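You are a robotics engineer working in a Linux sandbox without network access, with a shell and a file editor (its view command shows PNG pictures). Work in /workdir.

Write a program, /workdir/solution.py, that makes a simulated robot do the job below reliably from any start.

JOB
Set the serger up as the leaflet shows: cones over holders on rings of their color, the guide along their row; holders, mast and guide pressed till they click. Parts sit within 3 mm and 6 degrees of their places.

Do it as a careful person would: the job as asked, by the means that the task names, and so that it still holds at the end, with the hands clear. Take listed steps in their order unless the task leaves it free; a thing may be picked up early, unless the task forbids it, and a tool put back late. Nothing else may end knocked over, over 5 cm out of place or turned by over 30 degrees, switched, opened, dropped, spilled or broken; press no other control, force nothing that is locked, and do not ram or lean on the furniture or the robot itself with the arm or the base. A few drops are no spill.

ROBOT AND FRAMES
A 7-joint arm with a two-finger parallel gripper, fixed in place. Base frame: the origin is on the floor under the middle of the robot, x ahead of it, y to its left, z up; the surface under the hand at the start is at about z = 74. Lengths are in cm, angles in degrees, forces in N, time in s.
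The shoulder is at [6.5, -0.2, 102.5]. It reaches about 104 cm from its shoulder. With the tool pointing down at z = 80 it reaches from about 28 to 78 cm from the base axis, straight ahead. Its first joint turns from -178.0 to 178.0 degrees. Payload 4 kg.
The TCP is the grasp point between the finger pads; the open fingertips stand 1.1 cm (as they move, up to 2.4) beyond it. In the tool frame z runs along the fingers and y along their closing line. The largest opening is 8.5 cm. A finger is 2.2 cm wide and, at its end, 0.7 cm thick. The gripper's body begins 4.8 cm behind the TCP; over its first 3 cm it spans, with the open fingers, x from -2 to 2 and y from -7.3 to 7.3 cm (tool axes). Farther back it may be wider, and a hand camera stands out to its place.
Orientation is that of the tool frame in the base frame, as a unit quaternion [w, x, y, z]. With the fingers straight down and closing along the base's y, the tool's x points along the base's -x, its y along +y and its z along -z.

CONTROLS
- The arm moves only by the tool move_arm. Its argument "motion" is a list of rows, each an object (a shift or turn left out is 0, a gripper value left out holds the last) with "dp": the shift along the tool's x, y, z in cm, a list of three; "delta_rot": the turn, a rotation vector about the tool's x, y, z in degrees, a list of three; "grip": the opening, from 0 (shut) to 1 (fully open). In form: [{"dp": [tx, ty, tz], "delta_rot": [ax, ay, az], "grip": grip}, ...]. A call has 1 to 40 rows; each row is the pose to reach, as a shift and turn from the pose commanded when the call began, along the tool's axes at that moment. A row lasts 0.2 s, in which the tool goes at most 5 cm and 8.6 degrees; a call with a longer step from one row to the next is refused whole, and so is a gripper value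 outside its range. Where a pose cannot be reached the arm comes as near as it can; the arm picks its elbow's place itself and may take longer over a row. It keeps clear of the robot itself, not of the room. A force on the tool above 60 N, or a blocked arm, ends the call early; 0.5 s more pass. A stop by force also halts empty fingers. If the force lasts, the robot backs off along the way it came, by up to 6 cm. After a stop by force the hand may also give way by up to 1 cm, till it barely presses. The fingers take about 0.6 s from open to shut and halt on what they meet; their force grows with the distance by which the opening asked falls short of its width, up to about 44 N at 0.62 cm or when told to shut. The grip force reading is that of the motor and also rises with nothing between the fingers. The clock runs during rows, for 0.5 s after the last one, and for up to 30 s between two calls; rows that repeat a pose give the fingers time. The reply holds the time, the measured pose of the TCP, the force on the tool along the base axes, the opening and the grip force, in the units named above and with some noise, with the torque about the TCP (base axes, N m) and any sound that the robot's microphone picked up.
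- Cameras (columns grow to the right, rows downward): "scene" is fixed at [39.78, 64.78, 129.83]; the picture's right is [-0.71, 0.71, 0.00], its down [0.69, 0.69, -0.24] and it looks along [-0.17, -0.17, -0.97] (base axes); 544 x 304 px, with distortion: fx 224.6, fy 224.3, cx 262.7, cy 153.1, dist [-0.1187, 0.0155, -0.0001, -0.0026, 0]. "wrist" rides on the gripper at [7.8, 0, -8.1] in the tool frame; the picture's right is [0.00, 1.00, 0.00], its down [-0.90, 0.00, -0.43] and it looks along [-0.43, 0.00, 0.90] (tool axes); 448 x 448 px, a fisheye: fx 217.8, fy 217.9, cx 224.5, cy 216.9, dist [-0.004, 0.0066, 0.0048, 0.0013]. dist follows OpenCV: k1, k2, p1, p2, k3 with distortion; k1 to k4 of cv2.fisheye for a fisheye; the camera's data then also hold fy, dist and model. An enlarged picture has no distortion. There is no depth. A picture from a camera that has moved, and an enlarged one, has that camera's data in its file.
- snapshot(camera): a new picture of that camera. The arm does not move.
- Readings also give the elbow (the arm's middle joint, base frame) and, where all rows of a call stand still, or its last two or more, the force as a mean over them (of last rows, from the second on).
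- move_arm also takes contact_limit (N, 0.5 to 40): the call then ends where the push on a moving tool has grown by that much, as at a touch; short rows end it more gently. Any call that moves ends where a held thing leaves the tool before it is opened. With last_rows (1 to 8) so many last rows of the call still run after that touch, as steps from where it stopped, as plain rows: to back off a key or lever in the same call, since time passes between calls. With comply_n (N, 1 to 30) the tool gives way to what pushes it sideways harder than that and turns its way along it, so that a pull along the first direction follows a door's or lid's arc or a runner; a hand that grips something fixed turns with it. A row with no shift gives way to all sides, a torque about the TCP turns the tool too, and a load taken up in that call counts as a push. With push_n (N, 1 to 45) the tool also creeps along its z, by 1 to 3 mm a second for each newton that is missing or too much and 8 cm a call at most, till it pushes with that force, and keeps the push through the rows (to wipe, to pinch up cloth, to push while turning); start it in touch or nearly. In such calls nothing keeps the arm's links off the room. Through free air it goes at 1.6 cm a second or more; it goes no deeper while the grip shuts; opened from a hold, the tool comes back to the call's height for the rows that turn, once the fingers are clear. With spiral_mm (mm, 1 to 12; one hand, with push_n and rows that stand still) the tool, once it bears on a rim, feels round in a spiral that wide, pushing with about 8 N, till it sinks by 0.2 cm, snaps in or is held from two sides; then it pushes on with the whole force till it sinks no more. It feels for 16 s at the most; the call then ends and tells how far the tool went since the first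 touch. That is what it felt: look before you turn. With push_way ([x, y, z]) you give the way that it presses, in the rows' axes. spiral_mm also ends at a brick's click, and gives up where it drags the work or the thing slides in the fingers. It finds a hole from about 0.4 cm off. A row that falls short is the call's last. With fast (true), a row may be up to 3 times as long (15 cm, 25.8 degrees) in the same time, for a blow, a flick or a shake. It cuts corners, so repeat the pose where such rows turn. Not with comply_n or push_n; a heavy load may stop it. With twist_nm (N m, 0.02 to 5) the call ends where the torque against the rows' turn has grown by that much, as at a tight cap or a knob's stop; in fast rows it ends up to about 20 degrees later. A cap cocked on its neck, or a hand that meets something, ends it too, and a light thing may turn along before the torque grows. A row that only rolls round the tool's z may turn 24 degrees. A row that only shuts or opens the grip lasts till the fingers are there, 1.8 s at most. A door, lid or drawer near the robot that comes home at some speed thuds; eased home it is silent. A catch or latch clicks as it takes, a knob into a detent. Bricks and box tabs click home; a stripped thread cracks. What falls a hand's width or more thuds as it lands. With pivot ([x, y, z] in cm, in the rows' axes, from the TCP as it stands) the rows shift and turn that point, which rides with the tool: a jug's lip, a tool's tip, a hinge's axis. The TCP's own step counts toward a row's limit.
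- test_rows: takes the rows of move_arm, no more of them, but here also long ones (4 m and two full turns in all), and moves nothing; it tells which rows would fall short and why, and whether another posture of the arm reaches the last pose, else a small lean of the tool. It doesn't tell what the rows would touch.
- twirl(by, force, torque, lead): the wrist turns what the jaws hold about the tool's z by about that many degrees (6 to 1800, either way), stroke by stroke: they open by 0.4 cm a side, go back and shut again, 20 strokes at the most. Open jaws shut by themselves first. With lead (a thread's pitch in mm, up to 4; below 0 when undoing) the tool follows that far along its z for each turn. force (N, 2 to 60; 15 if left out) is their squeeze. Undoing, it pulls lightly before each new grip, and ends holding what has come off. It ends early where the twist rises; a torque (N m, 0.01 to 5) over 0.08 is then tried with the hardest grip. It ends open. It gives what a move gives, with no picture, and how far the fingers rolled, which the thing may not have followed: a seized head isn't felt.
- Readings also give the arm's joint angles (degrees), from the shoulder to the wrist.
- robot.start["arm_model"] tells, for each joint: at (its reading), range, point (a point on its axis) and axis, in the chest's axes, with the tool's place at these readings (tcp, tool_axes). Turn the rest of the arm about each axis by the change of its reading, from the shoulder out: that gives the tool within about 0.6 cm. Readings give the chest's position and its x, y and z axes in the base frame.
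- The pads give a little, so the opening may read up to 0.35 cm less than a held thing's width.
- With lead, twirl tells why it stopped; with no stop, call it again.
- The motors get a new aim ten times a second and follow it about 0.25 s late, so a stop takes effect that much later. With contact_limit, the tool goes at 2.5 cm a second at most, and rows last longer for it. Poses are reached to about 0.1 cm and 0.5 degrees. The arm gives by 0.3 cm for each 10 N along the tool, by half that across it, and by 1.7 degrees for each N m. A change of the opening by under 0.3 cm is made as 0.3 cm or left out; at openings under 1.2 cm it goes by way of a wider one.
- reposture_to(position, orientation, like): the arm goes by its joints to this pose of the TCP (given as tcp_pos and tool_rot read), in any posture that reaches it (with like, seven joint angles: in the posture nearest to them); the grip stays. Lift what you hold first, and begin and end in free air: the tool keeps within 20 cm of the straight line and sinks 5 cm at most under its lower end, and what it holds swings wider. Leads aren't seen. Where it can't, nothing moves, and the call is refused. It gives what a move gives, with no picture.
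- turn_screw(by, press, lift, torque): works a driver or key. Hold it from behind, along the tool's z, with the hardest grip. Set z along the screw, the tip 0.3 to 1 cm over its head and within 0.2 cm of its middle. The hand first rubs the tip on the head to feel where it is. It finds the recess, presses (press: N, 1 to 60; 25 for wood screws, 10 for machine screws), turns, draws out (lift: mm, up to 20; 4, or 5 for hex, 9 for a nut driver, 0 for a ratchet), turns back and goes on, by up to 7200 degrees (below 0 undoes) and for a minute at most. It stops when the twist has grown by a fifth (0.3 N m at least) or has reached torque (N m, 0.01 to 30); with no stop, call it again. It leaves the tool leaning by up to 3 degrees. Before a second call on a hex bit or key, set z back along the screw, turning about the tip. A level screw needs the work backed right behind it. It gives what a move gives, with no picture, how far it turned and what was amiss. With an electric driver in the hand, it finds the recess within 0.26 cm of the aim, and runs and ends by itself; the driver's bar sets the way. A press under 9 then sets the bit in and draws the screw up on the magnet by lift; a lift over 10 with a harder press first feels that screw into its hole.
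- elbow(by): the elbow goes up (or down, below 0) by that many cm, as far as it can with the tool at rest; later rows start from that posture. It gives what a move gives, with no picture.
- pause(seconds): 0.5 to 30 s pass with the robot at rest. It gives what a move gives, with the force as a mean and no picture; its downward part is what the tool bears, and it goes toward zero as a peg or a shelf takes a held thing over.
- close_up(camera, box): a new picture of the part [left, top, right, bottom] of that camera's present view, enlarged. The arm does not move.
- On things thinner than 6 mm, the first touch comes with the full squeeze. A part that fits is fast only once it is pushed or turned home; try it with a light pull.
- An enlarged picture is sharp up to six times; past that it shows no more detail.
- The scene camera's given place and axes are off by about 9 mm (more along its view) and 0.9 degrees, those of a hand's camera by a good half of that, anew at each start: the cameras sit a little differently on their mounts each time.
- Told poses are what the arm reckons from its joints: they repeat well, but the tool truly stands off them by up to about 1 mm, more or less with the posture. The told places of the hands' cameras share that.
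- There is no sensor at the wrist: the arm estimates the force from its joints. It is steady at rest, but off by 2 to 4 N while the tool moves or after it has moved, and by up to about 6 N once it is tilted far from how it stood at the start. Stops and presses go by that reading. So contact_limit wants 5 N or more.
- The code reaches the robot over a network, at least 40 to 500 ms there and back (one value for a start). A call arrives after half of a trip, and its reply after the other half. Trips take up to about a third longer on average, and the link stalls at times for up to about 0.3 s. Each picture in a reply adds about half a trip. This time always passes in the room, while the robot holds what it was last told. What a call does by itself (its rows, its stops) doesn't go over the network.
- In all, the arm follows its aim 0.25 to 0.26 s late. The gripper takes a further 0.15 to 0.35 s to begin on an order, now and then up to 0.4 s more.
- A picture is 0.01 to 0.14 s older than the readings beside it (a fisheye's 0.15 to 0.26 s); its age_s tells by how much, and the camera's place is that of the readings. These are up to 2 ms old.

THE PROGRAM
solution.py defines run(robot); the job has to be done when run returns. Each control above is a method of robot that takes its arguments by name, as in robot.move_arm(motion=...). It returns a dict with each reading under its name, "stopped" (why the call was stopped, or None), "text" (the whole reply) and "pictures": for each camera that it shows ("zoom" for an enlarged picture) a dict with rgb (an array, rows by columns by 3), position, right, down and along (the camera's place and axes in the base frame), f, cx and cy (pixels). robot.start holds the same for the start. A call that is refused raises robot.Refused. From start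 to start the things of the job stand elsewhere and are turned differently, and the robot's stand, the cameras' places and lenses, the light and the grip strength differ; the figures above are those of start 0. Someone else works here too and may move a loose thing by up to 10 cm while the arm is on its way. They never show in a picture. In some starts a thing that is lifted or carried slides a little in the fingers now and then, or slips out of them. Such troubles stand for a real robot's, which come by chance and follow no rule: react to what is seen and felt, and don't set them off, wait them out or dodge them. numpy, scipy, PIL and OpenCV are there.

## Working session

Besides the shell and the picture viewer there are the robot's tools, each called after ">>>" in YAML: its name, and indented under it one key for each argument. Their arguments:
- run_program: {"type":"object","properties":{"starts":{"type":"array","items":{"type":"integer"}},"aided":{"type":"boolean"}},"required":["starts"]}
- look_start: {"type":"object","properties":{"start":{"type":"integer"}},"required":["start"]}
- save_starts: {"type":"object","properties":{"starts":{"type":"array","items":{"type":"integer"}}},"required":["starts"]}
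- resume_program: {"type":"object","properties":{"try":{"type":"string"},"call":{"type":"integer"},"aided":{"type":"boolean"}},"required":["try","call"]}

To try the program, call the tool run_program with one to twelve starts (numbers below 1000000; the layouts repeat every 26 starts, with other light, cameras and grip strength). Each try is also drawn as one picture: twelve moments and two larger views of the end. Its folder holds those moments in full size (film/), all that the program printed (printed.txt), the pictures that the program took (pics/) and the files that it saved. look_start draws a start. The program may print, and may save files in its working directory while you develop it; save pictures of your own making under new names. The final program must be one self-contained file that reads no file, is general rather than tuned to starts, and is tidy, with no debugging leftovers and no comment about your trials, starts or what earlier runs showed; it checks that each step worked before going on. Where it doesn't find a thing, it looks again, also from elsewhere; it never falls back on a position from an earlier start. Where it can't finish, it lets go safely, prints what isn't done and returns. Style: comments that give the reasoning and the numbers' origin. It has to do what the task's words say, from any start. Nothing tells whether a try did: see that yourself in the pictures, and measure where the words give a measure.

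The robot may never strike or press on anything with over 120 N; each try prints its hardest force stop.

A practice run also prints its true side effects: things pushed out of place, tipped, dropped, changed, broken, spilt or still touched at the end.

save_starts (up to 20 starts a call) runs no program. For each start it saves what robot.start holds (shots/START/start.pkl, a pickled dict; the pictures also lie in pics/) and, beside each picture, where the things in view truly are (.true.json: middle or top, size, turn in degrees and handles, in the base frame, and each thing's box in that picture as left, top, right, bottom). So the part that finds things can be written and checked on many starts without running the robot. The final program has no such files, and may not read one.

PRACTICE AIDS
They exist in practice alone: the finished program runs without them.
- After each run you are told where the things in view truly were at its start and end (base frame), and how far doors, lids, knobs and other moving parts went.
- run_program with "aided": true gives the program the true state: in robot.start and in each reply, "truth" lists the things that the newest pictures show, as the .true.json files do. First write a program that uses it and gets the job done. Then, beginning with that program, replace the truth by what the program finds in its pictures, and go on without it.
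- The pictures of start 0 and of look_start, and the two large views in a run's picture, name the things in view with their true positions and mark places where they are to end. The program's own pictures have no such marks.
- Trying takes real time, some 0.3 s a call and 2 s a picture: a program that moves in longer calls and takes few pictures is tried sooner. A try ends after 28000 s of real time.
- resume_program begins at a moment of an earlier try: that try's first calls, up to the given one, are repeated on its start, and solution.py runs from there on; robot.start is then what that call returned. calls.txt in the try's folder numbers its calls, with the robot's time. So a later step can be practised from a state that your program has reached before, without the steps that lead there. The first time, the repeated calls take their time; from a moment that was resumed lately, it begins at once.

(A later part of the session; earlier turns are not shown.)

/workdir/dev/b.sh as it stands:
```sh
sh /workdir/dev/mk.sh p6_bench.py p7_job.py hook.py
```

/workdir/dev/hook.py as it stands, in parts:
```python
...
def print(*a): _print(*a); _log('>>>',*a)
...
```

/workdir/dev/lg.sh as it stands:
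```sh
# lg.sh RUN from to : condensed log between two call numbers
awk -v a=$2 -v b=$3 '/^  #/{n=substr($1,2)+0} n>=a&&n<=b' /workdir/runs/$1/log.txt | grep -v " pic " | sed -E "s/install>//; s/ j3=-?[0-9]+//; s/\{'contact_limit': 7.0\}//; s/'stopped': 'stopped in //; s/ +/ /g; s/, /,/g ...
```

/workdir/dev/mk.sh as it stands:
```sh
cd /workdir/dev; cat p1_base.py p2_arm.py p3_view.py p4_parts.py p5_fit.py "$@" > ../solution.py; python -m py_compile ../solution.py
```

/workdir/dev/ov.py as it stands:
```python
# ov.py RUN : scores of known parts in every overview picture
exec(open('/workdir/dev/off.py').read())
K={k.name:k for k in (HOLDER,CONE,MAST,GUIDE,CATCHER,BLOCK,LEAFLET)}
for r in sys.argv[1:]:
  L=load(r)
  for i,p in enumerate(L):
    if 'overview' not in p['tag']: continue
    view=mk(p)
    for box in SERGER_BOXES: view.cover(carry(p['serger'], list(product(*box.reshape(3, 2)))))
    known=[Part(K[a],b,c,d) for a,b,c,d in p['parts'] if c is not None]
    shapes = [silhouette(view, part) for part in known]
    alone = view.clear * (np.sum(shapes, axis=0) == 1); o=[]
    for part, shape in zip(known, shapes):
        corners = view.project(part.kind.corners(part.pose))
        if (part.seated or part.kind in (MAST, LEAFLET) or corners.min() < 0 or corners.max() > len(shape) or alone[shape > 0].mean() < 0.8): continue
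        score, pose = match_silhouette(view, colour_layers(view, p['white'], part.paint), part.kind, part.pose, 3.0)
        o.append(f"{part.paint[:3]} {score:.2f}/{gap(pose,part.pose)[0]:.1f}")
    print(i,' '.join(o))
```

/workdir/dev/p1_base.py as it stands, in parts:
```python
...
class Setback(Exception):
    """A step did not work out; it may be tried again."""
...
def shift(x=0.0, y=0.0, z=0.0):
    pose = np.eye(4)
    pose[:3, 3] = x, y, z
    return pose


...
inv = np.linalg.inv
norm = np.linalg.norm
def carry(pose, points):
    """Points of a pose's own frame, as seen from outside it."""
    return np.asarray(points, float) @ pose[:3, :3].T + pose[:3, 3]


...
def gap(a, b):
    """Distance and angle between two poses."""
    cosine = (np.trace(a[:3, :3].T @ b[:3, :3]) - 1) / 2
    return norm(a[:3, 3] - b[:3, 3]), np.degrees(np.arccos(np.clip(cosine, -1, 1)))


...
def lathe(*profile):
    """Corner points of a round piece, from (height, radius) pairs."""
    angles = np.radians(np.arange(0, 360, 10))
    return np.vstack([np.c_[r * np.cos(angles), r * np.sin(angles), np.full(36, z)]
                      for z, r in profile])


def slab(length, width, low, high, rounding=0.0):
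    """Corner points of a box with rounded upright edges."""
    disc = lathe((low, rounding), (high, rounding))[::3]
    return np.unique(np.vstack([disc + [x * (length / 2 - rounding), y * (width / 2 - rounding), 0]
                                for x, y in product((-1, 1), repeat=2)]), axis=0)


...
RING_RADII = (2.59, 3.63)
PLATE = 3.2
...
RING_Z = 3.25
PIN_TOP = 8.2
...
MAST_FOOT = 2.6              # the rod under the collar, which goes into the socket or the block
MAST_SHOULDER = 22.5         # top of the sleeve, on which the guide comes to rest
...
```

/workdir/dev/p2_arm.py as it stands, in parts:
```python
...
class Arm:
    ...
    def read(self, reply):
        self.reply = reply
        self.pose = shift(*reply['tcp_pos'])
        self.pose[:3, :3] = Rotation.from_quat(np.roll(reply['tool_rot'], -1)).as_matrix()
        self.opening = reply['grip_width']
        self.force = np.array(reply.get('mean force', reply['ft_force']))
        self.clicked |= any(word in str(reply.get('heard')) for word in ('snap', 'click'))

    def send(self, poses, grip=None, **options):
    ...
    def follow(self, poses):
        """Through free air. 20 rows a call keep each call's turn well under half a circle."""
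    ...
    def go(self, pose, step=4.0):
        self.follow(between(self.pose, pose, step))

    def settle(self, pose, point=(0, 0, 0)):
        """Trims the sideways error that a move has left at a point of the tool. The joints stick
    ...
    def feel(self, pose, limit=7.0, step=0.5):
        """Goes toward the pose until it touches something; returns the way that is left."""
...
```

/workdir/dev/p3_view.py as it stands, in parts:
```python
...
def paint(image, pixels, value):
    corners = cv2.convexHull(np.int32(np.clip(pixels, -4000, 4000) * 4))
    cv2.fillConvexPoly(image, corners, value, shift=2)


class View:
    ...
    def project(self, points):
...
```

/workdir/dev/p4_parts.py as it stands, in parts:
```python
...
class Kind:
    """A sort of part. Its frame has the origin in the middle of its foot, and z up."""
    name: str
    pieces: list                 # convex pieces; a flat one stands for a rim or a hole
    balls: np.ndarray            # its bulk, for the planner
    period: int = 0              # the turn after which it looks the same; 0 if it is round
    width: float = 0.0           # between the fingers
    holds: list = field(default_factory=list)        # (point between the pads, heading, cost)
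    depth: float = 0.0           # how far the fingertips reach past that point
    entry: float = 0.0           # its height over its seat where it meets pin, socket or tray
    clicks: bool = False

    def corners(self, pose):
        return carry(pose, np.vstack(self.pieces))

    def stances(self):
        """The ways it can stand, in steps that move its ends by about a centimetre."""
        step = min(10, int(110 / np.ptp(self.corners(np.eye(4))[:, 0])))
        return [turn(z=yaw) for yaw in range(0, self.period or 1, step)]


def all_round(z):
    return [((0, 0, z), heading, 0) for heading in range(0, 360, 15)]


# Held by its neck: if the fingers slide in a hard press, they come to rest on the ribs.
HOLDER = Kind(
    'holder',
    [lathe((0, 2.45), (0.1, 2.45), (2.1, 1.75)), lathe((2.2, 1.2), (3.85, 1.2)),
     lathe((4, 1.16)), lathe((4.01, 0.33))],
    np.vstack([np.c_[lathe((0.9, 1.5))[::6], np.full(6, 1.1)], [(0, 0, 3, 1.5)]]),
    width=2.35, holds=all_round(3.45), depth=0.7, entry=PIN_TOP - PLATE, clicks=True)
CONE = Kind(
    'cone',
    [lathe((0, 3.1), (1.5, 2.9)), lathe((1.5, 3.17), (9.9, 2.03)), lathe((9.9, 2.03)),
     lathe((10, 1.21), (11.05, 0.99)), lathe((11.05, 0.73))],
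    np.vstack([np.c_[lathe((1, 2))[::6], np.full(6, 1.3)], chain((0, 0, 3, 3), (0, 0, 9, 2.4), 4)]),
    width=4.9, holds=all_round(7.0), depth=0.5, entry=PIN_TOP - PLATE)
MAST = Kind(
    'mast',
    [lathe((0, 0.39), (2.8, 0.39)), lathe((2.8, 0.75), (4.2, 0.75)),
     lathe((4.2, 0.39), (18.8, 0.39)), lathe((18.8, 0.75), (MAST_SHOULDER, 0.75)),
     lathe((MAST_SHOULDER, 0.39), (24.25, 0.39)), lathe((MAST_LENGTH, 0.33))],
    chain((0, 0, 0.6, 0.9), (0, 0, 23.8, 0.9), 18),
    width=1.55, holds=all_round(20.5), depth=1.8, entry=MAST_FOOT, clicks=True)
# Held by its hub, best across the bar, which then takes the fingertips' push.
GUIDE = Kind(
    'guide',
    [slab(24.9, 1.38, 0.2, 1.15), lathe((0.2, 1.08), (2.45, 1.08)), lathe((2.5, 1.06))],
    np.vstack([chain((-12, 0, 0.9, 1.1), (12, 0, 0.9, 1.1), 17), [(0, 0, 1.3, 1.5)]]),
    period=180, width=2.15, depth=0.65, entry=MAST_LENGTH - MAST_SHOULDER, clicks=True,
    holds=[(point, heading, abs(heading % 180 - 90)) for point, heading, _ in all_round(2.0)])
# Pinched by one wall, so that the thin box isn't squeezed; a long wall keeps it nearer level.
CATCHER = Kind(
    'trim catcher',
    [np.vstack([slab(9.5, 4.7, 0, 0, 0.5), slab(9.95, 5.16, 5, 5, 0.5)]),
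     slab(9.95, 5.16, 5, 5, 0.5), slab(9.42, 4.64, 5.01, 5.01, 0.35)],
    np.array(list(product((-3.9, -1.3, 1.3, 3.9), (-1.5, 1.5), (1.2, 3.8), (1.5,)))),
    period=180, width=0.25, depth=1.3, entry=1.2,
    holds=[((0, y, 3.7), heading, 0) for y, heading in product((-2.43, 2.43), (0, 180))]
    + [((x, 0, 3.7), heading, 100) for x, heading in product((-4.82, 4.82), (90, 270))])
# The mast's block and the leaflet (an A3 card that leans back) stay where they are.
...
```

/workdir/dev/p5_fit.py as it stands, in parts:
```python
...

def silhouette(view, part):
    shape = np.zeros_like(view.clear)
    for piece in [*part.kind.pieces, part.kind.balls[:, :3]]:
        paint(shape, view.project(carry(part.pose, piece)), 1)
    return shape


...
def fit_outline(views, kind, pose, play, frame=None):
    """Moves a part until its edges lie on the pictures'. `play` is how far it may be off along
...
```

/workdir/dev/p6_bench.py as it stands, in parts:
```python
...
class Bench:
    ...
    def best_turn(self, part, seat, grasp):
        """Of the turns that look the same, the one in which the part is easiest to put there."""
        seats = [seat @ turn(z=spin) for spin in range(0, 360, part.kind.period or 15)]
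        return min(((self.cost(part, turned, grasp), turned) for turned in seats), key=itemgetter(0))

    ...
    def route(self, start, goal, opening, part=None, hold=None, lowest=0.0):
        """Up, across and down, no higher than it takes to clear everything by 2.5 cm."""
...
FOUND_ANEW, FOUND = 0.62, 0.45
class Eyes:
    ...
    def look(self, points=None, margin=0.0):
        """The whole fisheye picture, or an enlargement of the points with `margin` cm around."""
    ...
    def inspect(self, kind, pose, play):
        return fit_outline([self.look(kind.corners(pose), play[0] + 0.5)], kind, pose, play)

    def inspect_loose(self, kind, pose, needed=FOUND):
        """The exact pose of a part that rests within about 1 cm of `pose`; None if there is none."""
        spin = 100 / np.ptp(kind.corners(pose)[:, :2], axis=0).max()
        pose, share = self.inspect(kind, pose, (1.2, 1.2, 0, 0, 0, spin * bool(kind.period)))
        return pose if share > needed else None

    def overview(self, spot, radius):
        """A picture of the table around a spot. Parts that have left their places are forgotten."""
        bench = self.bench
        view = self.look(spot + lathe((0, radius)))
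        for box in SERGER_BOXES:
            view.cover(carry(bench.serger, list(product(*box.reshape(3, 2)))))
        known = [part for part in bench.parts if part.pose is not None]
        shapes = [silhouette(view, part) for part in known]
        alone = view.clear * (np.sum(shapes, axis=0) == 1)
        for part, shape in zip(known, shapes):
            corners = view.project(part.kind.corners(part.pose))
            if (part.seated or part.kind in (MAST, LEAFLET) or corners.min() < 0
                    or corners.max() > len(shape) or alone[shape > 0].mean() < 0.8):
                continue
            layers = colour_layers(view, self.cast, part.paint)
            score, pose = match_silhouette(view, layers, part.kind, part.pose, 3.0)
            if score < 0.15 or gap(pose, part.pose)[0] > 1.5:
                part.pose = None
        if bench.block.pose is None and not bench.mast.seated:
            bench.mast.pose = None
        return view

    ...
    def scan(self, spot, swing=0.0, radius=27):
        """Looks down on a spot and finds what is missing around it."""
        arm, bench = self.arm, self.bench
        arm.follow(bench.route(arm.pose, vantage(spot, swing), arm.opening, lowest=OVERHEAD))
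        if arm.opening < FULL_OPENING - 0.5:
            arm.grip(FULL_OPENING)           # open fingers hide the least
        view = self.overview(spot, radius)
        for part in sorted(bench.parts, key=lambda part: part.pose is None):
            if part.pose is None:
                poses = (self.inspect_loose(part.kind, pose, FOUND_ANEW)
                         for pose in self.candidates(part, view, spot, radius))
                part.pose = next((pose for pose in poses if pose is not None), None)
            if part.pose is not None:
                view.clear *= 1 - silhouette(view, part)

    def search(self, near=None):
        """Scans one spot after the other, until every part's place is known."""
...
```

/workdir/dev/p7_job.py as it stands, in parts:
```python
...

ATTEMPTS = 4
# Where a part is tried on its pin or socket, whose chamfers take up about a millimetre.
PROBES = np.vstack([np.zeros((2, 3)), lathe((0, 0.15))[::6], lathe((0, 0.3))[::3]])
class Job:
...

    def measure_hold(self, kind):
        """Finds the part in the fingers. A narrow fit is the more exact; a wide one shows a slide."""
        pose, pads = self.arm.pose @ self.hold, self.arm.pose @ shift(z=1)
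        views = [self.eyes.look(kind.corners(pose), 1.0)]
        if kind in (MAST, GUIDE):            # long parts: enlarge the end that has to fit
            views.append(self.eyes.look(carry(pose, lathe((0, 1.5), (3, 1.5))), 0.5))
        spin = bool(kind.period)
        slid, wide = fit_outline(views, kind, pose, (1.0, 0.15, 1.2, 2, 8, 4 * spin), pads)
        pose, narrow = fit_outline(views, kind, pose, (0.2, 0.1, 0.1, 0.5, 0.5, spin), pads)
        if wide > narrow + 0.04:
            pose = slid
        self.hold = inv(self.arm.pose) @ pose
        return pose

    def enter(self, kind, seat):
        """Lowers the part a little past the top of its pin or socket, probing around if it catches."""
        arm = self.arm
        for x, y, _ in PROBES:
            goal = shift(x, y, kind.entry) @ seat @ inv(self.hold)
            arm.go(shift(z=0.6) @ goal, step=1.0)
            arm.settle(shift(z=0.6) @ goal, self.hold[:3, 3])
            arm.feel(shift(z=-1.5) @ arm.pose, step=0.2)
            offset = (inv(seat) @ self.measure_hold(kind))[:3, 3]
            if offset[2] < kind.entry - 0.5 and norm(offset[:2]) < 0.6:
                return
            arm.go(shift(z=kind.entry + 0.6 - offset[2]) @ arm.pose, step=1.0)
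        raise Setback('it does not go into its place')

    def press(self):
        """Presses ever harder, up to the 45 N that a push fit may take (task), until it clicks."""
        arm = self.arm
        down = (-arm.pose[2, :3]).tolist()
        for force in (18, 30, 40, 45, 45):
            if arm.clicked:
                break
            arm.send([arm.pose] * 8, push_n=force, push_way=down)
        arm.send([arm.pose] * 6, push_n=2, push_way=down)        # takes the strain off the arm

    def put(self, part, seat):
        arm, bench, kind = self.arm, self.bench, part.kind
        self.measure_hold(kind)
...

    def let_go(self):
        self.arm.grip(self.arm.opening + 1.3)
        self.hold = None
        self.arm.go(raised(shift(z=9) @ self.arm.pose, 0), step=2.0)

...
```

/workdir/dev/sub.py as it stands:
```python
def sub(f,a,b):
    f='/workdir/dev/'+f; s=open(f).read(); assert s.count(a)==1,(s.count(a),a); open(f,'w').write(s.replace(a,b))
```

```bash
cd /workdir/dev && python - <<'EOF'
from sub import sub
sub('p4_parts.py',"""    balls: np.ndarray            # its bulk, for the planner
""","""    balls: np.ndarray = None     # its bulk, for the planner
""")
sub('p4_parts.py',"""    clicks: bool = False
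""","""    landmark: 'Kind' = None      # what marks its seat, in the frame of the seated part
    clicks: bool = False
""")
sub('p4_parts.py',"""# Held by its neck""","""RING = Kind('ring', [lathe((RING_Z - PLATE, RING_RADII[1])), lathe((0.06, RING_RADII[0]))])
# Held by its neck""")
sub('p4_parts.py',"""    [lathe((0, 2.45), (0.1, 2.45), (2.1, 1.75)), lathe((2.2, 1.2), (3.85, 1.2)),
     lathe((4, 1.16)), lathe((4.01, 0.33))],""","""    [lathe((0, 2.45), (0.18, 2.45), (1.9, 1.7)), lathe((2.25, 1.2), (3.75, 1.2)),
     lathe((4, 1.14)), lathe((4.01, 0.33))],""")
sub('p4_parts.py',"entry=PIN_TOP - PLATE, clicks=True)","entry=PIN_TOP - PLATE, landmark=RING, clicks=True)")
sub('p4_parts.py',"""    [lathe((0, 3.1), (1.5, 2.9)), lathe((1.5, 3.17), (9.9, 2.03)), lathe((9.9, 2.03)),
     lathe((10, 1.21), (11.05, 0.99)), lathe((11.05, 0.73))],""","""    [lathe((0, 3.07), (1.55, 2.87)), lathe((1.55, 3.16), (9.9, 2.02)), lathe((9.9, 2.02)),
     lathe((9.92, 1.2), (11.06, 1.0)), lathe((11.06, 0.73))],""")
sub('p4_parts.py',"entry=PIN_TOP - PLATE)","entry=PIN_TOP - PLATE, landmark=RING)")
sub('p4_parts.py',"entry=MAST_FOOT, clicks=True)","""entry=MAST_FOOT, clicks=True,
    landmark=Kind('socket', [lathe((MAST_FOOT, 1.06)), lathe((MAST_FOOT + 0.01, 0.44))]))""")
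sub('p4_parts.py',"[slab(24.9, 1.38, 0.2, 1.15), lathe((0.2, 1.08), (2.45, 1.08)), lathe((2.5, 1.06))],","[slab(25, 1.38, 0.1, 1.0), lathe((0, 1.09), (2.1, 1.09)), lathe((2.4, 0.99))],")
sub('p4_parts.py',"""in all_round(2.0)])""","""in all_round(2.0)],
    landmark=Kind('mast tip', [piece - (0, 0, MAST_SHOULDER) for piece in MAST.pieces[3:]]))""")
sub('p4_parts.py',"""(90, 270))])""","""(90, 270))],
    landmark=Kind('tray', [slab(10.8, 6.04, -1, 1.2, 0.65), slab(10.3, 5.55, 1.21, 1.21, 0.4)]))""")
sub('p6_bench.py',"""                part.pose = None
        if bench.block""","""                part.pose = self.inspect_loose(part.kind, part.pose, FOUND_ANEW)
        if bench.block""")
s=open('p7_job.py').read()
a=s.index("    def measure_hold")
s=s[:a]+'''    def measure_hold(self, kind):
        """Finds the part in the fingers. A narrow fit is the more exact; a wide one shows a slide."""
        pose, pads = self.arm.pose @ self.hold, self.arm.pose @ shift(z=1)
        views = [self.eyes.look(kind.corners(pose), 1.0)]
        if kind in (MAST, GUIDE):            # long parts: enlarge the end that has to fit
            views.append(self.eyes.look(carry(pose, lathe((0, 1.5), (3, 1.5))), 0.5))
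        spin, sway = bool(kind.period), kind in (MAST, CATCHER)
        slid, wide = fit_outline(views, kind, pose, (1.0, 0.25, 1.2, 2, 8, 4 * spin), pads)
        pose, narrow = fit_outline(views, kind, pose, (0.25, 0.25, 0.1, sway, sway, 2 * spin), pads)
        if wide > narrow + 0.06:
            pose = slid
        self.hold = inv(self.arm.pose) @ pose
        return pose

    def measure_seat(self, kind, seat):
        """Seen from where the part was just measured, so that the camera's errors cancel."""
        view = self.eyes.look(kind.landmark.corners(seat), 1.0)
        view.clear *= 1 - silhouette(view, kind, self.arm.pose @ self.hold)
        seen, share = fit_outline([view], kind.landmark, seat, (0.5, 0.5, 0, 0, 0, 0))
        return seen if share > FOUND else seat

    def push(self, force, rows=8, **options):
        down = -self.arm.pose[2, :3]
        self.arm.send([self.arm.pose] * rows, push_n=force, push_way=down.tolist(), **options)

    def enter(self, kind, seat):
        """Lowers the part a little past the top of its pin or socket, feeling around if it catches."""
        arm = self.arm
        for x, y, _ in PROBES if kind is MAST else PROBES[1::4]:
            goal = shift(x, y, kind.entry + 0.6) @ seat @ inv(self.hold)
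            arm.go(goal, step=1.0)
            arm.settle(goal, self.hold[:3, 3])
            # The spiral is no use on the mast: its foot sticks while the hand circles.
            if arm.feel(shift(z=-1.5) @ arm.pose, step=0.2) > 0.4 and kind is not MAST:
                self.push(8, spiral_mm=5)
            offset = (inv(seat) @ self.measure_hold(kind))[:3, 3]
            if offset[2] < kind.entry - 0.5 and norm(offset[:2]) < 0.8:
                return
            arm.go(shift(z=kind.entry + 0.6 - offset[2]) @ arm.pose, step=1.0)
        raise Setback('it does not go into its place')

    def press(self):
        """Presses ever harder, up to the 45 N that a push fit may take (task), until it clicks."""
        for force in (18, 30, 40, 45):
            if not self.arm.clicked:
                self.push(force)
        if not self.arm.clicked:             # the reading may be 6 N high; 0.25 cm more add 8 N
            self.arm.send([shift(z=-0.25) @ self.arm.pose] * 4)
        self.push(2, rows=6)                 # takes the strain off the arm

    def put(self, part, seat):
        arm, bench, kind = self.arm, self.bench, part.kind
        self.measure_hold(kind)
        cost, seat = bench.best_turn(part, seat, inv(self.hold))
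        if cost == np.inf:
            raise Setback('there is no room for the hand at its place')
        over = shift(z=kind.entry + 3.5) @ seat @ inv(self.hold)
        arm.follow(bench.route(arm.pose, over, arm.opening, part, self.hold))
        self.measure_hold(kind)
        seat = self.measure_seat(kind, seat)
        arm.clicked = False
        self.enter(kind, seat)
        height = (arm.pose @ self.hold)[2, 3] - seat[2, 3]
        arm.feel(shift(z=-height - 0.2) @ arm.pose, step=0.3)
        if kind.clicks:
            self.press()
        part.pose = self.measure_hold(kind)
        self.let_go()
        part.pose, share = self.eyes.inspect(kind, part.pose, (0.6, 0.6, 1.5, 2, 2, 6 * bool(kind.period)))
        if share < FOUND:
            part.pose = None
            raise Setback('it is not where it was put')
        distance, _ = gap(part.pose, seat)
        if distance > 0.5 or arm.clicked < kind.clicks:
            raise Setback('it is not home')
        part.seated = True

'''+s[s.index("    def let_go"):]
s=s.replace("ATTEMPTS = 4","ATTEMPTS = 3")
open('p7_job.py','w').write(s)
sub('p5_fit.py',"""def silhouette(view, part):
    shape = np.zeros_like(view.clear)
    for piece in [*part.kind.pieces, part.kind.balls[:, :3]]:
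        paint(shape, view.project(carry(part.pose, piece)), 1)""","""def silhouette(view, kind, pose):
    shape = np.zeros_like(view.clear)
    for piece in [*kind.pieces, kind.balls[:, :3]]:
        paint(shape, view.project(carry(pose, piece)), 1)""")
sub('p6_bench.py',"[silhouette(view, part) for part in known]","[silhouette(view, part.kind, part.pose) for part in known]")
sub('p6_bench.py',"1 - silhouette(view, part)","1 - silhouette(view, part.kind, part.pose)")
sub('ov.py',"silhouette(view, part)","silhouette(view, part.kind, part.pose)")
EOF
sh b.sh
```

```text
(no output)
```

>>> run_program:
  starts: [0,1,2,3,4,5,6,8]
  aided: true

```text
start 0: the program ran to its end; ended at 584 s after 394 calls; force stops 0; side effects: none; picture: runs/020_start0/film.png
truly, at the start (base frame, cm): serger cone middle [9.2, 78.3, 79.6], turned 28.0 degrees; serger cone middle [10.4, 64.3, 79.6], turned -37.0 degrees; serger cone middle [11.0, 46.4, 79.6], turned 48.0 degrees; serger cone middle [17.5, 55.6, 79.6], turned 43.0 degrees; trim catcher middle [65.6, 27.8, 76.5], turned 20.0 degrees; cone holder middle [-1.7, 66.0, 76.0], turned 37.0 degrees; cone holder middle [21.8, 45.1, 76.0], turned -30.0 degrees; cone holder middle [52.5, 58.2, 76.0], turned -32.0 degrees; cone holder middle [30.1, 53.3, 76.0], turned -51.0 degrees; thread mast middle [24.8, 69.8, 87.0], turned -48.0 degrees; thread guide middle [69.1, 8.8, 75.2], turned 33.0 degrees; mast block middle [24.8, 69.8, 75.7], turned -48.0 degrees
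truly, at the end (base frame, cm): serger cone middle [27.4, 35.9, 82.8], turned -32.0 degrees; serger cone middle [33.0, 41.3, 82.8], turned -67.0 degrees; serger cone middle [38.3, 46.7, 82.8], turned 48.0 degrees; serger cone middle [43.6, 52.1, 82.8], turned 58.0 degrees; trim catcher middle [48.9, 19.6, 77.5], turned 47.0 degrees; thread mast middle [38.9, 40.7, 89.8], turned -153.0 degrees; thread guide middle [38.9, 40.7, 101.5], turned -135.0 degrees
done

start 1: the program ran to its end; ended at 587 s after 387 calls; force stops 0; side effects: none; picture: runs/020_start1/film.png
truly, at the start (base frame, cm): serger cone middle [40.2, 24.3, 79.6], turned -55.0 degrees; serger cone middle [67.7, 36.5, 79.6], turned 62.0 degrees; serger cone middle [42.0, 43.1, 79.6], turned 38.0 degrees; serger cone middle [54.4, 36.4, 79.6], turned -39.0 degrees; trim catcher middle [53.2, -51.1, 76.5], turned 37.0 degrees; cone holder middle [46.1, 9.8, 76.0], turned 124.0 degrees; cone holder middle [51.5, 20.1, 76.0], turned -15.0 degrees; cone holder middle [61.0, 11.2, 76.0], turned 38.0 degrees; cone holder middle [71.3, 9.5, 76.0], turned -147.0 degrees; thread mast middle [63.1, 24.5, 87.0], turned -95.0 degrees; thread guide middle [50.3, -34.9, 75.2], turned 0.0 degrees
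truly, at the end (base frame, cm): serger cone middle [44.8, 0.9, 82.8], turned -85.0 degrees; serger cone middle [52.5, 1.0, 82.8], turned 33.0 degrees; serger cone middle [60.1, 1.0, 82.8], turned 38.0 degrees; serger cone middle [67.7, 1.0, 82.8], turned -24.0 degrees; trim catcher middle [48.2, -25.8, 77.5], turned -180.0 degrees; thread mast middle [56.3, -3.7, 89.8], turned -30.0 degrees; thread guide middle [56.3, -3.7, 101.5], turned 0.0 degrees
done

start 2: the program ran to its end; ended at 631 s after 384 calls; force stops 0; side effects: none; picture: runs/020_start2/film.png
truly, at the start (base frame, cm): serger cone middle [91.6, 5.5, 79.6], turned 178.0 degrees; serger cone middle [70.9, 14.0, 79.6], turned 119.0 degrees; serger cone middle [57.8, 1.4, 79.6], turned -35.0 degrees; serger cone middle [79.7, 8.7, 79.6], turned -149.0 degrees; trim catcher middle [39.1, -53.5, 76.5], turned -152.0 degrees; cone holder middle [53.3, -7.7, 76.0], turned 77.0 degrees; cone holder middle [58.0, 13.4, 76.0], turned 146.0 degrees; cone holder middle [62.4, -13.6, 76.0], turned 91.0 degrees; cone holder middle [78.2, -8.7, 76.0], turned 119.0 degrees; thread mast middle [73.8, -0.2, 87.0], turned -136.0 degrees; thread guide middle [45.0, -45.3, 75.2], turned 142.0 degrees
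truly, at the end (base frame, cm): serger cone middle [46.5, -9.9, 82.8], turned 133.0 degrees; serger cone middle [52.0, -15.3, 82.8], turned 104.0 degrees; serger cone middle [57.3, -20.7, 82.8], turned -35.0 degrees; serger cone middle [62.7, -26.0, 82.8], turned 136.0 degrees; trim catcher middle [30.1, -31.1, 77.5], turned 135.0 degrees; thread mast middle [51.3, -21.2, 89.8], turned -90.0 degrees; thread guide middle [51.3, -21.2, 101.5], turned 134.0 degrees
done

start 3: the program ran to its end; ended at 616 s after 406 calls; force stops 0; side effects: none; picture: runs/020_start3/film.png
truly, at the start (base frame, cm): serger cone middle [11.8, 41.6, 79.6], turned -103.0 degrees; serger cone middle [6.1, 78.9, 79.6], turned 1.0 degrees; serger cone middle [26.4, 62.2, 79.6], turned 120.0 degrees; serger cone middle [0.1, 69.7, 79.6], turned 33.0 degrees; trim catcher middle [70.3, 19.2, 76.5], turned -90.0 degrees; cone holder middle [6.1, 56.0, 76.0], turned -24.0 degrees; cone holder middle [0.5, 50.2, 76.0], turned 27.0 degrees; cone holder middle [-10.8, 68.6, 76.0], turned 121.0 degrees; cone holder middle [17.4, 52.1, 76.0], turned -33.0 degrees; thread mast middle [15.0, 69.5, 87.0], turned -35.0 degrees; thread guide middle [54.1, 21.2, 75.2], turned -137.0 degrees
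truly, at the end (base frame, cm): serger cone middle [20.6, 35.9, 82.8], turned -103.0 degrees; serger cone middle [25.8, 41.3, 82.8], turned -44.0 degrees; serger cone middle [31.3, 46.8, 82.8], turned 135.0 degrees; serger cone middle [36.6, 52.0, 82.8], turned -42.0 degrees; trim catcher middle [41.8, 19.5, 77.5], turned 45.0 degrees; thread mast middle [31.8, 40.7, 89.8], turned 14.0 degrees; thread guide middle [31.8, 40.7, 101.5], turned -135.0 degrees
done

start 4: the program ran to its end; ended at 524 s after 301 calls; force stops 0; side effects: sg mast is still touched; picture: runs/020_start4/film.png
truly, at the start (base frame, cm): serger cone middle [48.6, 46.4, 79.6], turned 168.0 degrees; serger cone middle [36.1, 51.3, 79.6], turned 159.0 degrees; serger cone middle [35.7, 40.9, 79.6], turned 62.0 degrees; serger cone middle [64.4, 52.9, 79.6], turned 177.0 degrees; trim catcher middle [46.4, -22.1, 76.5], turned 130.0 degrees; cone holder middle [51.5, 25.5, 76.0], turned 139.0 degrees; cone holder middle [38.3, 24.4, 76.0], turned -15.0 degrees; cone holder middle [53.6, 37.1, 76.0], turned -96.0 degrees; cone holder middle [66.5, 30.0, 76.0], turned -108.0 degrees; thread mast middle [64.1, 41.7, 87.0], turned -96.0 degrees; thread guide middle [62.5, -22.2, 75.2], turned 112.0 degrees
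truly, at the end (base frame, cm): serger cone middle [39.9, 16.0, 82.8], turned 152.0 degrees; serger cone middle [47.5, 16.0, 82.8], turned 114.0 degrees; serger cone middle [55.1, 15.9, 82.8], turned 46.0 degrees; serger cone middle [62.7, 16.1, 82.8], turned 117.0 degrees; trim catcher middle [46.4, -22.1, 76.5], turned 130.0 degrees; thread mast middle [64.2, 41.7, 92.5], turned -96.0 degrees; thread guide middle [62.5, -22.2, 75.2], turned 112.0 degrees; mast block middle [64.1, 41.7, 75.7], turned -96.0 degrees; leaflet middle [83.9, 52.2, 87.3], turned -84.0 degrees
mast: there is no free way
mast: there is no free way
mast: there is no free way
Not done: the mast could not be seated

start 5: the program ran to its end; ended at 753 s after 385 calls; force stops 0; side effects: none; picture: runs/020_start5/film.png
truly, at the start (base frame, cm): serger cone middle [43.6, 45.7, 79.6], turned -133.0 degrees; serger cone middle [52.9, 34.1, 79.6], turned -110.0 degrees; serger cone middle [32.6, 43.9, 79.6], turned 130.0 degrees; serger cone middle [63.6, 58.3, 79.6], turned 103.0 degrees; trim catcher middle [47.6, -24.3, 76.5], turned -144.0 degrees; cone holder middle [43.3, 35.8, 76.0], turned 160.0 degrees; cone holder middle [30.1, 16.4, 76.0], turned -26.0 degrees; cone holder middle [52.2, 60.8, 76.0], turned 129.0 degrees; cone holder middle [67.8, 39.9, 76.0], turned 42.0 degrees; thread mast middle [58.2, 46.4, 87.0], turned -81.0 degrees; thread guide middle [53.7, -13.6, 75.2], turned 2.0 degrees
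truly, at the end (base frame, cm): serger cone middle [39.9, 21.0, 82.8], turned -149.0 degrees; serger cone middle [47.6, 21.0, 82.8], turned -96.0 degrees; serger cone middle [55.1, 21.0, 82.8], turned 115.0 degrees; serger cone middle [62.7, 20.9, 82.8], turned 58.0 degrees; trim catcher middle [43.2, -5.7, 77.5], turned -179.0 degrees; thread mast middle [51.3, 16.3, 89.8], turned -30.0 degrees; thread guide middle [51.3, 16.3, 101.5], turned -180.0 degrees
done

start 6: the program ran to its end; ended at 260 s after 166 calls; force stops 0; side effects: none; picture: runs/020_start6/film.png
truly, at the start (base frame, cm): serger cone middle [42.4, 58.8, 79.6], turned 34.0 degrees; serger cone middle [42.4, 26.6, 79.6], turned 116.0 degrees; serger cone middle [66.6, 45.1, 79.6], turned 15.0 degrees; serger cone middle [42.8, 48.5, 79.6], turned 131.0 degrees; trim catcher middle [40.0, -32.1, 76.5], turned 33.0 degrees; cone holder middle [54.7, 23.2, 76.0], turned -121.0 degrees; cone holder middle [32.8, 40.2, 76.0], turned -151.0 degrees; cone holder middle [66.8, 26.0, 76.0], turned -98.0 degrees; cone holder middle [63.7, 36.3, 76.0], turned 170.0 degrees; thread mast middle [51.4, 37.0, 87.0], turned -90.0 degrees; thread guide middle [65.2, -20.2, 75.2], turned 1.0 degrees; mast block middle [51.4, 37.0, 75.7], turned -90.0 degrees
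truly, at the end (base frame, cm): serger cone middle [42.4, 58.8, 79.6], turned 34.0 degrees; serger cone middle [42.4, 26.6, 79.6], turned 116.0 degrees; serger cone middle [66.6, 45.1, 79.6], turned 15.0 degrees; serger cone middle [42.8, 48.5, 79.6], turned 131.0 degrees; cone holder middle [62.7, 16.0, 79.2], turned -158.0 degrees; cone holder middle [47.5, 16.0, 79.2], turned -159.0 degrees; cone holder middle [55.1, 16.0, 79.2], turned -82.0 degrees; cone holder middle [63.7, 36.3, 76.0], turned 170.0 degrees; thread mast middle [51.4, 37.0, 87.0], turned -90.0 degrees; thread guide middle [65.2, -20.2, 75.2], turned 1.0 degrees; mast block middle [51.4, 37.0, 75.7], turned -90.0 degrees; leaflet middle [87.6, 41.5, 87.3], turned -83.0 degrees
holder: things are no longer where they were
holder: things are no longer where they were
holder: things are no longer where they were
Not done: the holder could not be seated

start 8: the program ran to its end; ended at 465 s after 310 calls; force stops 0; side effects: sg mast is still touched; picture: runs/020_start8/film.png
truly, at the start (base frame, cm): serger cone middle [62.7, -1.6, 79.6], turned -129.0 degrees; serger cone middle [86.6, -6.1, 79.6], turned -140.0 degrees; serger cone middle [65.2, -18.7, 79.6], turned -168.0 degrees; serger cone middle [77.6, 3.4, 79.6], turned -34.0 degrees; trim catcher middle [25.1, -59.2, 76.5], turned 39.0 degrees; cone holder middle [71.0, 12.2, 76.0], turned 2.0 degrees; cone holder middle [55.2, -10.5, 76.0], turned -140.0 degrees; cone holder middle [70.2, -27.1, 76.0], turned -67.0 degrees; cone holder middle [72.1, -6.8, 76.0], turned -41.0 degrees; thread mast middle [82.7, -15.1, 87.0], turned -133.0 degrees; thread guide middle [31.0, -50.2, 75.2], turned 142.0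 degrees
truly, at the end (base frame, cm): serger cone middle [46.7, -17.0, 82.8], turned -145.0 degrees; serger cone middle [51.9, -22.2, 82.8], turned -170.0 degrees; serger cone middle [57.3, -27.8, 82.8], turned -153.0 degrees; serger cone middle [62.7, -33.0, 82.8], turned -109.0 degrees; trim catcher middle [25.1, -59.2, 76.5], turned 39.0 degrees; thread mast middle [82.7, -15.0, 92.5], turned -133.0 degrees; thread guide middle [31.0, -50.2, 75.2], turned 142.0 degrees; leaflet middle [95.3, -25.8, 87.3], turned -137.0 degrees; mast block middle [82.7, -15.1, 75.7], turned -133.0 degrees
cone: things are no longer where they were
mast: there is no free way
mast: there is no free way
mast: there is no free way
Not done: the mast could not be seated
```

```bash
cd /workdir/dev && cat > st.py <<'EOF'
# st.py RUN... : one token per seating: part, shares (pick/hold/seat/check), probes, S=spiral, last push, max lateral force
import sys,re,numpy as np
for r in sys.argv[1:]:
    out=[]; cur=None; tag=''; last=None
    for l in open(f'{r}/log.txt'):
        m=re.match(r'\s+#(\d+) (?:pic \d+|\d+s) (\S+)',l)
        if m:
            n,tag=int(m[1]),m[2]
            if 'put' in tag and cur is None: cur=dict(n=n,k='',h=[],s='-',p=0,S='',F=0,L=0)
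            if cur:
                if tag.endswith('enter>feel'): cur['p']+=1
                if 'spiral' in l: cur['S']+='S'
                f=re.search(r"'push_n': (\d+)",l)
                if f: cur['F']=max(cur['F'],int(f[1]))
                if tag.endswith('>press'): cur['F']=99
                f=re.search(r" F(\[.*?\])",l)
                if f: cur['L']=max(cur['L'],np.hypot(*eval(f[1])[:2]))
        elif l.startswith('     fit'):
            f=re.match(r'\s+fit (.*?) (\d\.\d\d) at .*? tilt ([\d.]+)',l)
            if cur is None: last=f[2][2:]; continue
            if 'measure_hold' in tag: cur['k']=f[1].split()[-1][:2]; cur['h'].append(f[2][2:])
            elif 'measure_seat' in tag: cur['s']=f[2][2:]
            elif 'put>' in tag and 'inspect' in tag:
                out.append(f"{cur['k']}:{last}/{min(cur['h'])}/{cur['s']}/{f[2][2:]} p{cur['p']}{cur['S']} F{cur['F']} L{cur['L']:.0f}"); cur=None
        elif l.startswith('>>>'): out.append(f"\n   #{n} "+l[4:].strip()); cur=None
    print(r.split('/')[-1],' | '.join(out))
EOF
python st.py ../runs/020_*
```

```text
020_start0 ho:80/46/93/73 p1 F40 L10 | ho:79/75/92/78 p1 F30 L13 | ho:74/75/89/78 p1 F30 L10 | ho:78/70/89/75 p1 F40 L10 | co:82/75/92/81 p1 F0 L1 | co:83/75/90/81 p1 F0 L2 | co:83/79/91/85 p1 F0 L1 | co:71/73/85/79 p1 F0 L2 | ma:65/64/80/78 p1 F30 L7 | gu:79/59/63/83 p1 F18 L2 | ca:84/66/74/86 p1 F0 L1 | 
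   #394 done
020_start1 ho:78/67/91/74 p1 F30 L10 | ho:78/72/93/73 p1 F30 L7 | ho:81/72/93/75 p1 F40 L12 | ho:79/62/89/76 p1 F30 L10 | co:83/69/93/79 p1 F0 L2 | co:81/69/90/80 p1 F0 L2 | co:82/66/89/78 p1 F0 L2 | co:82/72/86/81 p1 F0 L2 | ma:66/66/78/71 p1 F18 L6 | gu:79/66/62/86 p1 F30 L3 | ca:84/74/00/73 p1 F0 L2 | 
   #387 done
020_start2 ho:80/48/90/80 p1S F40 L13 | ho:77/60/91/78 p1 F30 L10 | ho:81/37/92/80 p1S F40 L9 | ho:80/73/90/76 p1 F40 L8 | co:84/71/90/79 p1 F0 L1 | co:84/72/90/83 p1 F0 L1 | co:84/75/93/85 p1 F0 L1 | co:69/71/00/76 p1 F0 L1 | ma:69/69/83/70 p1 F30 L5 | gu:85/62/70/88 p1S F30 L5 | ca:79/72/72/87 p1 F0 L1 | 
   #384 done
020_start3 ho:74/28/88/75 p1 F40 L12 | ho:79/68/88/73 p1S F30 L12 | ho:76/50/92/75 p1S F40 L10 | ho:72/30/86/77 p1 F40 L9 | co:84/72/93/77 p1 F0 L3 | co:80/69/90/82 p1 F0 L3 | co:73/65/85/77 p1 F0 L4 | co:82/70/87/83 p1 F0 L2 | ma:62/73/82/74 p1 F30 L12 | gu:77/68/60/85 p1 F18 L3 | ca:74/64/70/82 p1 F0 L3 | 
   #406 done
020_start4 ho:77/68/92/74 p1 F40 L12 | ho:77/65/92/76 p1 F40 L13 | ho:76/51/94/75 p1 F40 L7 | ho:78/67/88/75 p1 F40 L6 | co:74/69/95/76 p1 F0 L2 | co:80/73/89/81 p1 F0 L2 | co:83/71/89/84 p1 F0 L2 | co:84/75/88/82 p1 F0 L2 | 
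   #297 mast: there is no free way | 
   #299 mast: there is no free way | 
   #301 mast: there is no free way | 
   #301 Not done: the mast could not be seated
020_start5 ho:79/59/91/76 p1S F40 L12 | ho:75/68/91/72 p1 F40 L13 | ho:77/72/94/77 p1S F30 L11 | ho:82/69/91/74 p1S F40 L11 | co:64/68/00/70 p1 F0 L3 | co:81/71/91/81 p1 F0 L2 | co:84/75/91/84 p1 F0 L3 | co:84/49/89/82 p1 F0 L3 | ma:74/66/84/71 p1 F18 L4 | gu:83/61/68/82 p1S F30 L7 | ca:84/59/68/83 p1 F0 L3 | 
   #385 done
020_start6 ho:78/74/92/76 p1S F40 L14 | ho:79/71/90/76 p1S F30 L10 | ho:79/65/91/78 p1S F40 L10 | 
   #142 holder: things are no longer where they were | 
   #153 holder: things are no longer where they were | 
   #164 holder: things are no longer where they were | 
   #166 Not done: the holder could not be seated
020_start8 ho:79/64/93/77 p1S F30 L12 | ho:81/76/91/77 p1S F30 L11 | ho:81/43/92/78 p1 F40 L9 | ho:81/72/87/77 p1 F30 L7 | co:86/75/91/81 p1 F0 L3 | co:84/73/90/83 p1 F0 L3 | co:78/70/89/83 p1 F0 L4 | 
   #258 cone: things are no longer where they were | co:83/75/88/85 p1 F0 L3 | 
   #306 mast: there is no free way | 
   #308 mast: there is no free way | 
   #310 mast: there is no free way | 
   #310 Not done: the mast could not be seated
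```

```bash
cd /workdir && sh dev/lg.sh 020_start6 13 45 150; echo ...; sh dev/lg.sh 020_start6 125 150 150; echo; sh dev/lg.sh 020_start8 290 310 150
```

```text
 #13 29s search>scan p[36.99,20.52,111.06] a[34.0,15.1,-0.2] F[0.3,-0.4,0.3] w8.53 f0 
 fit mast block 0.86 at [0.2 20.95 0.] tilt 0.0 moved [-0.38 -0.3 0.] [0. 0. -0.5] truth off [0.11 -0.01 0.] tilt 0
 fit mast 0.72 at [0.08 20.92 0.8] tilt 0.0 moved [-0.11 -0.03 0.] [0. 0. -0.] truth off [-0. -0.04 0.] tilt 0
 fit cone 0.84 at [-8.9 10.57 0.] tilt 0.0 moved [-0.19 -0.11 0.] [0. 0. 0.] truth off [-0.02 0.04 -0.07] tilt 0
 fit cone 0.14 at [11.8 25.43 0.] tilt 0.0 moved [-0.28 -1.19 0.] [0. 0. 0.] truth off [-3.47 -3.66 -0.07] tilt 0
 fit cone 0.82 at [-8.5 32.39 0.] tilt 0.0 moved [-0.01 -0. 0.] [0. 0. 0.] truth off [0.05 -0.05 -0.07] tilt 0
 fit holder 0.84 at [12.46 20.29 0.] tilt 0.0 moved [-0.15 -0.12 0.] [0. 0. 0.] truth off [0.07 -0.01 0.] tilt 0
 fit holder 0.86 at [-18.49 24.14 0.] tilt 0.0 moved [0.06 -0.2 0.] [0. 0. 0.] truth off [0.03 0.04 0.] tilt 0
 fit holder 0.86 at [15.64 9.96 0.] tilt 0.0 moved [-0.17 -0.21 0.] [0. 0. 0.] truth off [0.12 -0.05 0.] tilt 0
 fit holder 0.86 at [3.43 7.17 0.] tilt 0.0 moved [-0.25 -0.06 0.] [0. 0. 0.] truth off [0. -0. 0.] tilt 0
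 #24 49s search>scan p[59.07,34.48,110.84] a[33.1,14.7,-0.2] F[0.2,-1.5,1.0] w8.53 f0 
 fit leaflet 0.86 at [26.89 24.2 0.] tilt 0.0 moved [0.07 0.02 0.] [0. 0. -0.] truth off [-7.4 -1.08 -9.38] tilt 0
 fit cone 0.84 at [-8.81 42.77 0.] tilt 0.0 moved [-1.2 1.3 0.] [0. 0. 0.] truth off [0.18 0.04 -0.07] tilt 0
 fit cone 0.80 at [15.3 29.12 0.] tilt 0.0 moved [-0.02 -0.23 0.] [0. 0. 0.] truth off [0.04 0.01 -0.07] tilt 0
 #29 60s search>scan p[45.35,50.28,111.1] a[51.6,14.9,0.2] F[-0.1,-0.6,1.5] w8.53 f0 
 #31 74s search>scan p[49.89,-10.99,110.81] a[-14.1,15.3,0.5] F[0.4,-1.1,0.2] w8.53 f0 
 #32 76s search>scan p[42.38,-19.28,111.12] a[-27.7,14.8,-0.1] F[1.6,-0.5,0.4] w8.53 f0 
 fit trim catcher 0.84 at [-11.13 -48.18 0.] tilt 0.0 moved [0.1 -0.01 0.] [0. 0. 2.4] truth off [-0.03 -0. 0.] tilt 0
 fit guide 0.78 at [14.1 -36.27 0.] tilt 0.0 moved [-0.12 -0.04 0.] [0. 0. 0.6] truth off [0.04 -0.08 0.] tilt 0
 #36 89s pick>search>scan p[45.87,18.96,110.85] a[25.4,14.8,-0.2] F[-0.1,-0.9,0.9] w8.53 f0 
 #38 91s pick>grip p[45.88,18.96,110.88] a[25.4,14.8,-0.2] F[0.1,-1.0,0.8] w3.96 f0 
 #39 94s pick p[54.81,23.21,87.08] a[89.8,0.3,-0.2] F[-0.1,0.3,1.4] w3.96 f0 
 fit holder 0.75 at [3.28 7.17 0.] tilt 0.0 moved [-0.15 0.01 0.] [0. 0. 0.] truth off [-0.15 0. 0.] tilt 0
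 #42 98s pick>feel p[54.52,23.18,81.89] a[89.8,-0.3,-0.2] F[0.8,-0.5,0.1] w3.96 f0 
 fit holder 0.78 at [15.51 9.92 0.] tilt 0.0 moved [-0.13 -0.03 0.] [0. 0. 0.] truth off [-0. -0.08 0.] tilt 0
 fit holder 0.78 at [3.3 7.15 0.] tilt 0.0 moved [0.02 -0.02 0.] [0. 0. 0.] truth off [-0.13 -0.02 0.] tilt 0
...
 fit holder 0.83 at [-3.93 -0.07 5.64] tilt 1.4 moved [-0.17 0.02 0.02] [-0.3 -1.7 0.] truth off [-0.15 0.02 0.04] tilt 2
 fit holder 0.68 at [-3.93 -0.06 5.55] tilt 0.4 moved [-0.16 0.01 0.11] [0. -0. -0.] truth off [-0.18 -0.02 -0.05] tilt 2
 #126 207s put>feel p[47.42,15.98,84.84] a[44.7,0.1,-0.0] F[-0.2,1.5,1.1] w2.28 f43 {row 3: TOUCH'}
 #127 209s put>press>push p[47.44,16.0,84.09] a[44.7,0.3,-0.1] F[-4.0,-2.7,17.4] w2.28 f43 {'push_n': 18} 
 #128 212s put>press>push p[47.42,16.02,83.95] a[44.7,0.4,-0.2] F[-7.5,-3.6,29.9] w2.24 f43 {'push_n': 30} 
 #129 214s put>press>push p[47.42,16.02,82.22] a[44.7,0.5,-0.2] F[-9.1,-4.4,38.1] w2.24 f43 {'push_n': 40} {'heard': 'snap'}
 #130 216s put>press>push p[47.42,16.02,82.22] a[44.7,0.4,-0.2] F[0.2,-0.5,2.8] w2.24 f42 {'push_n': 2} 
 fit holder 0.74 at [-3.9 -0.05 3.16] tilt 0.9 moved [0. 0.02 -0.12] [0. 2.1 -0.] truth off [-0.17 -0.01 -0.04] tilt 0
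 fit holder 0.65 at [-3.9 -0.06 3.21] tilt 1.3 moved [-0.01 0.02 -0.17] [-0. -0. -0.] truth off [-0.12 0.03 0.02] tilt 0
 #132 218s put>let_go>grip p[47.41,16.01,82.13] a[44.7,0.4,-0.2] F[0.8,-1.0,0.8] w3.52 f0 
 #133 219s put>let_go>go p[47.46,16.03,91.09] a[44.7,0.4,-0.2] F[1.0,-1.4,0.3] w3.52 f0 
 fit holder 0.78 at [-3.88 -0.05 3.13] tilt 0.6 moved [0.02 -0. -0.02] [-0.1 0.3 0.] truth off [-0.14 -0.01 -0.06] tilt 0
 #135 223s pick>search>scan p[55.42,30.99,110.97] a[32.1,14.7,0.2] F[0.4,-1.2,1.4] w3.52 f0 
 #136 224s pick>search>scan>grip p[55.42,31.01,110.99] a[32.1,14.8,0.2] F[0.5,-1.2,0.4] w8.53 f0 
 #138 226s pick>grip p[55.42,31.01,111.0] a[32.1,14.8,0.2] F[0.6,-1.2,0.5] w3.96 f0 
 #139 229s pick p[63.81,36.2,86.96] a[30.0,0.1,-0.3] F[0.7,-0.4,0.6] w3.96 f0 
 fit cone 0.48 at [-8.57 10.86 0.] tilt 0.0 moved [0.34 0.29 0.] [0. 0. 0.] truth off [0.32 0.33 -0.07] tilt 0
 fit holder 0.78 at [12.25 20.36 0.] tilt 0.0 moved [-0.21 0.07 0.] [0. 0. 0.] truth off [-0.13 0.07 0.] tilt 0
>>> holder: things are no longer where they were
 #143 231s let_go>grip p[63.8,36.2,86.98] a[30.0,0.1,-0.3] F[0.8,-0.6,0.4] w5.24 f0 
 #144 233s let_go>go p[63.84,36.29,95.93] a[30.0,0.1,-0.3] F[-0.5,0.7,0.7] w5.24 f0 
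 #145 236s pick>search>scan p[55.22,30.97,111.06] a[32.0,15.0,0.3] F[0.8,-1.4,0.8] w5.24 f0 
 #146 237s pick>search>scan>grip p[55.22,30.97,111.07] a[32.0,15.0,0.3] F[0.6,-1.3,0.9] w8.53 f0 
 fit cone 0.89 at [-8.86 10.69 0.] tilt 0.0 moved [-0.09 -0.14 0.] [0. 0. 0.] truth off [0.03 0.16 -0.07] tilt 0
 #149 239s pick>grip p[55.22,30.97,111.06] a[32.0,15.0,0.3] F[0.7,-1.2,0.8] w3.96 f0 
 #150 242s pick p[63.55,36.31,86.97] a[30.0,0.2,-0.3] F[1.0,-0.5,0.4] w3.96 f0 

 #290 445s put>let_go>go p[46.8,-16.98,94.62] a[-15.1,0.1,-0.2] F[2.7,1.9,0.0] w6.36 f0 
 fit cone 0.85 at [-11.21 -0.04 3.12] tilt 0.2 moved [-0.07 -0.02 -0.06] [-0.1 0.1 0.] truth off [0.07 0.02 -0.15] tilt 0
 #292 449s pick>search>scan p[72.78,-13.12,111.0] a[-11.4,15.0,0.1] F[3.3,-0.4,-0.7] w6.36 f0 
 #293 450s pick>search>scan>grip p[72.77,-13.13,110.98] a[-11.4,15.0,0.1] F[3.4,-0.3,-0.8] w8.53 f0 
 #295 452s pick>grip p[72.77,-13.13,110.98] a[-11.4,15.0,0.1] F[3.4,-0.4,-0.9] w3.15 f0 
 #296 454s pick p[82.29,-15.05,108.15] a[-13.3,29.9,-0.1] F[3.8,0.0,1.7] w3.15 f0 
 fit mast 0.64 at [12.73 26.91 0.8] tilt 0.0 moved [0.2 0.14 0.] [0. 0. 0.] truth off [0.05 0.09 0.] tilt 0
 #299 457s pick>feel p[82.43,-14.97,103.26] a[-13.8,30.0,-0.1] F[2.3,-0.1,3.2] w3.15 f0 
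 fit mast 0.63 at [12.73 26.93 0.8] tilt 0.0 moved [0.01 0.02 0.] [0. 0. 0.] truth off [0.06 0.11 0.] tilt 0
 #302 460s pick>feel p[82.47,-14.94,96.3] a[-13.8,30.0,-0.1] F[2.8,0.1,3.3] w3.15 f0 
 #303 462s pick>grip p[82.44,-14.85,96.28] a[-13.8,29.9,-0.1] F[2.6,-0.2,2.9] w1.47 f39 
 #304 463s pick>go p[82.47,-14.88,101.78] a[-13.8,29.9,-0.1] F[2.8,1.0,-0.7] w1.47 f39 
 fit mast 0.57 at [12.7 26.92 6.31] tilt 0.4 moved [-0.05 -0.02 -0.04] [-0.4 -0.2 0.] truth off [0.09 0.07 0.01] tilt 0
 fit mast 0.57 at [12.7 26.92 6.31] tilt 0.4 moved [-0.05 -0.02 -0.04] [-0.4 -0.2 0.] truth off [0.09 0.07 0.01] tilt 0
>>> mast: there is no free way
 fit mast 0.58 at [12.73 26.93 5.74] tilt 0.5 moved [-0.26 0.01 0.51] [0. 0.6 -0.] truth off [-0.01 0.09 -0.56] tilt 0
 fit mast 0.57 at [12.72 26.93 6.31] tilt 0.4 moved [0.02 0. 0.01] [-0. 0.1 -0.] truth off [0.1 0.07 0.01] tilt 0
>>> mast: there is no free way
 fit mast 0.58 at [12.72 26.94 5.76] tilt 0.5 moved [-0.27 -0.02 0.49] [0.1 0.6 0.] truth off [-0.01 0.1 -0.54] tilt 0
 fit mast 0.59 at [12.72 26.94 6.31] tilt 0.3 moved [0.01 -0.01 0.] [0. 0. -0.] truth off [0.11 0.07 0.01] tilt 0
>>> mast: there is no free way
>>> Not done: the mast could not be seated
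cpu 76
```

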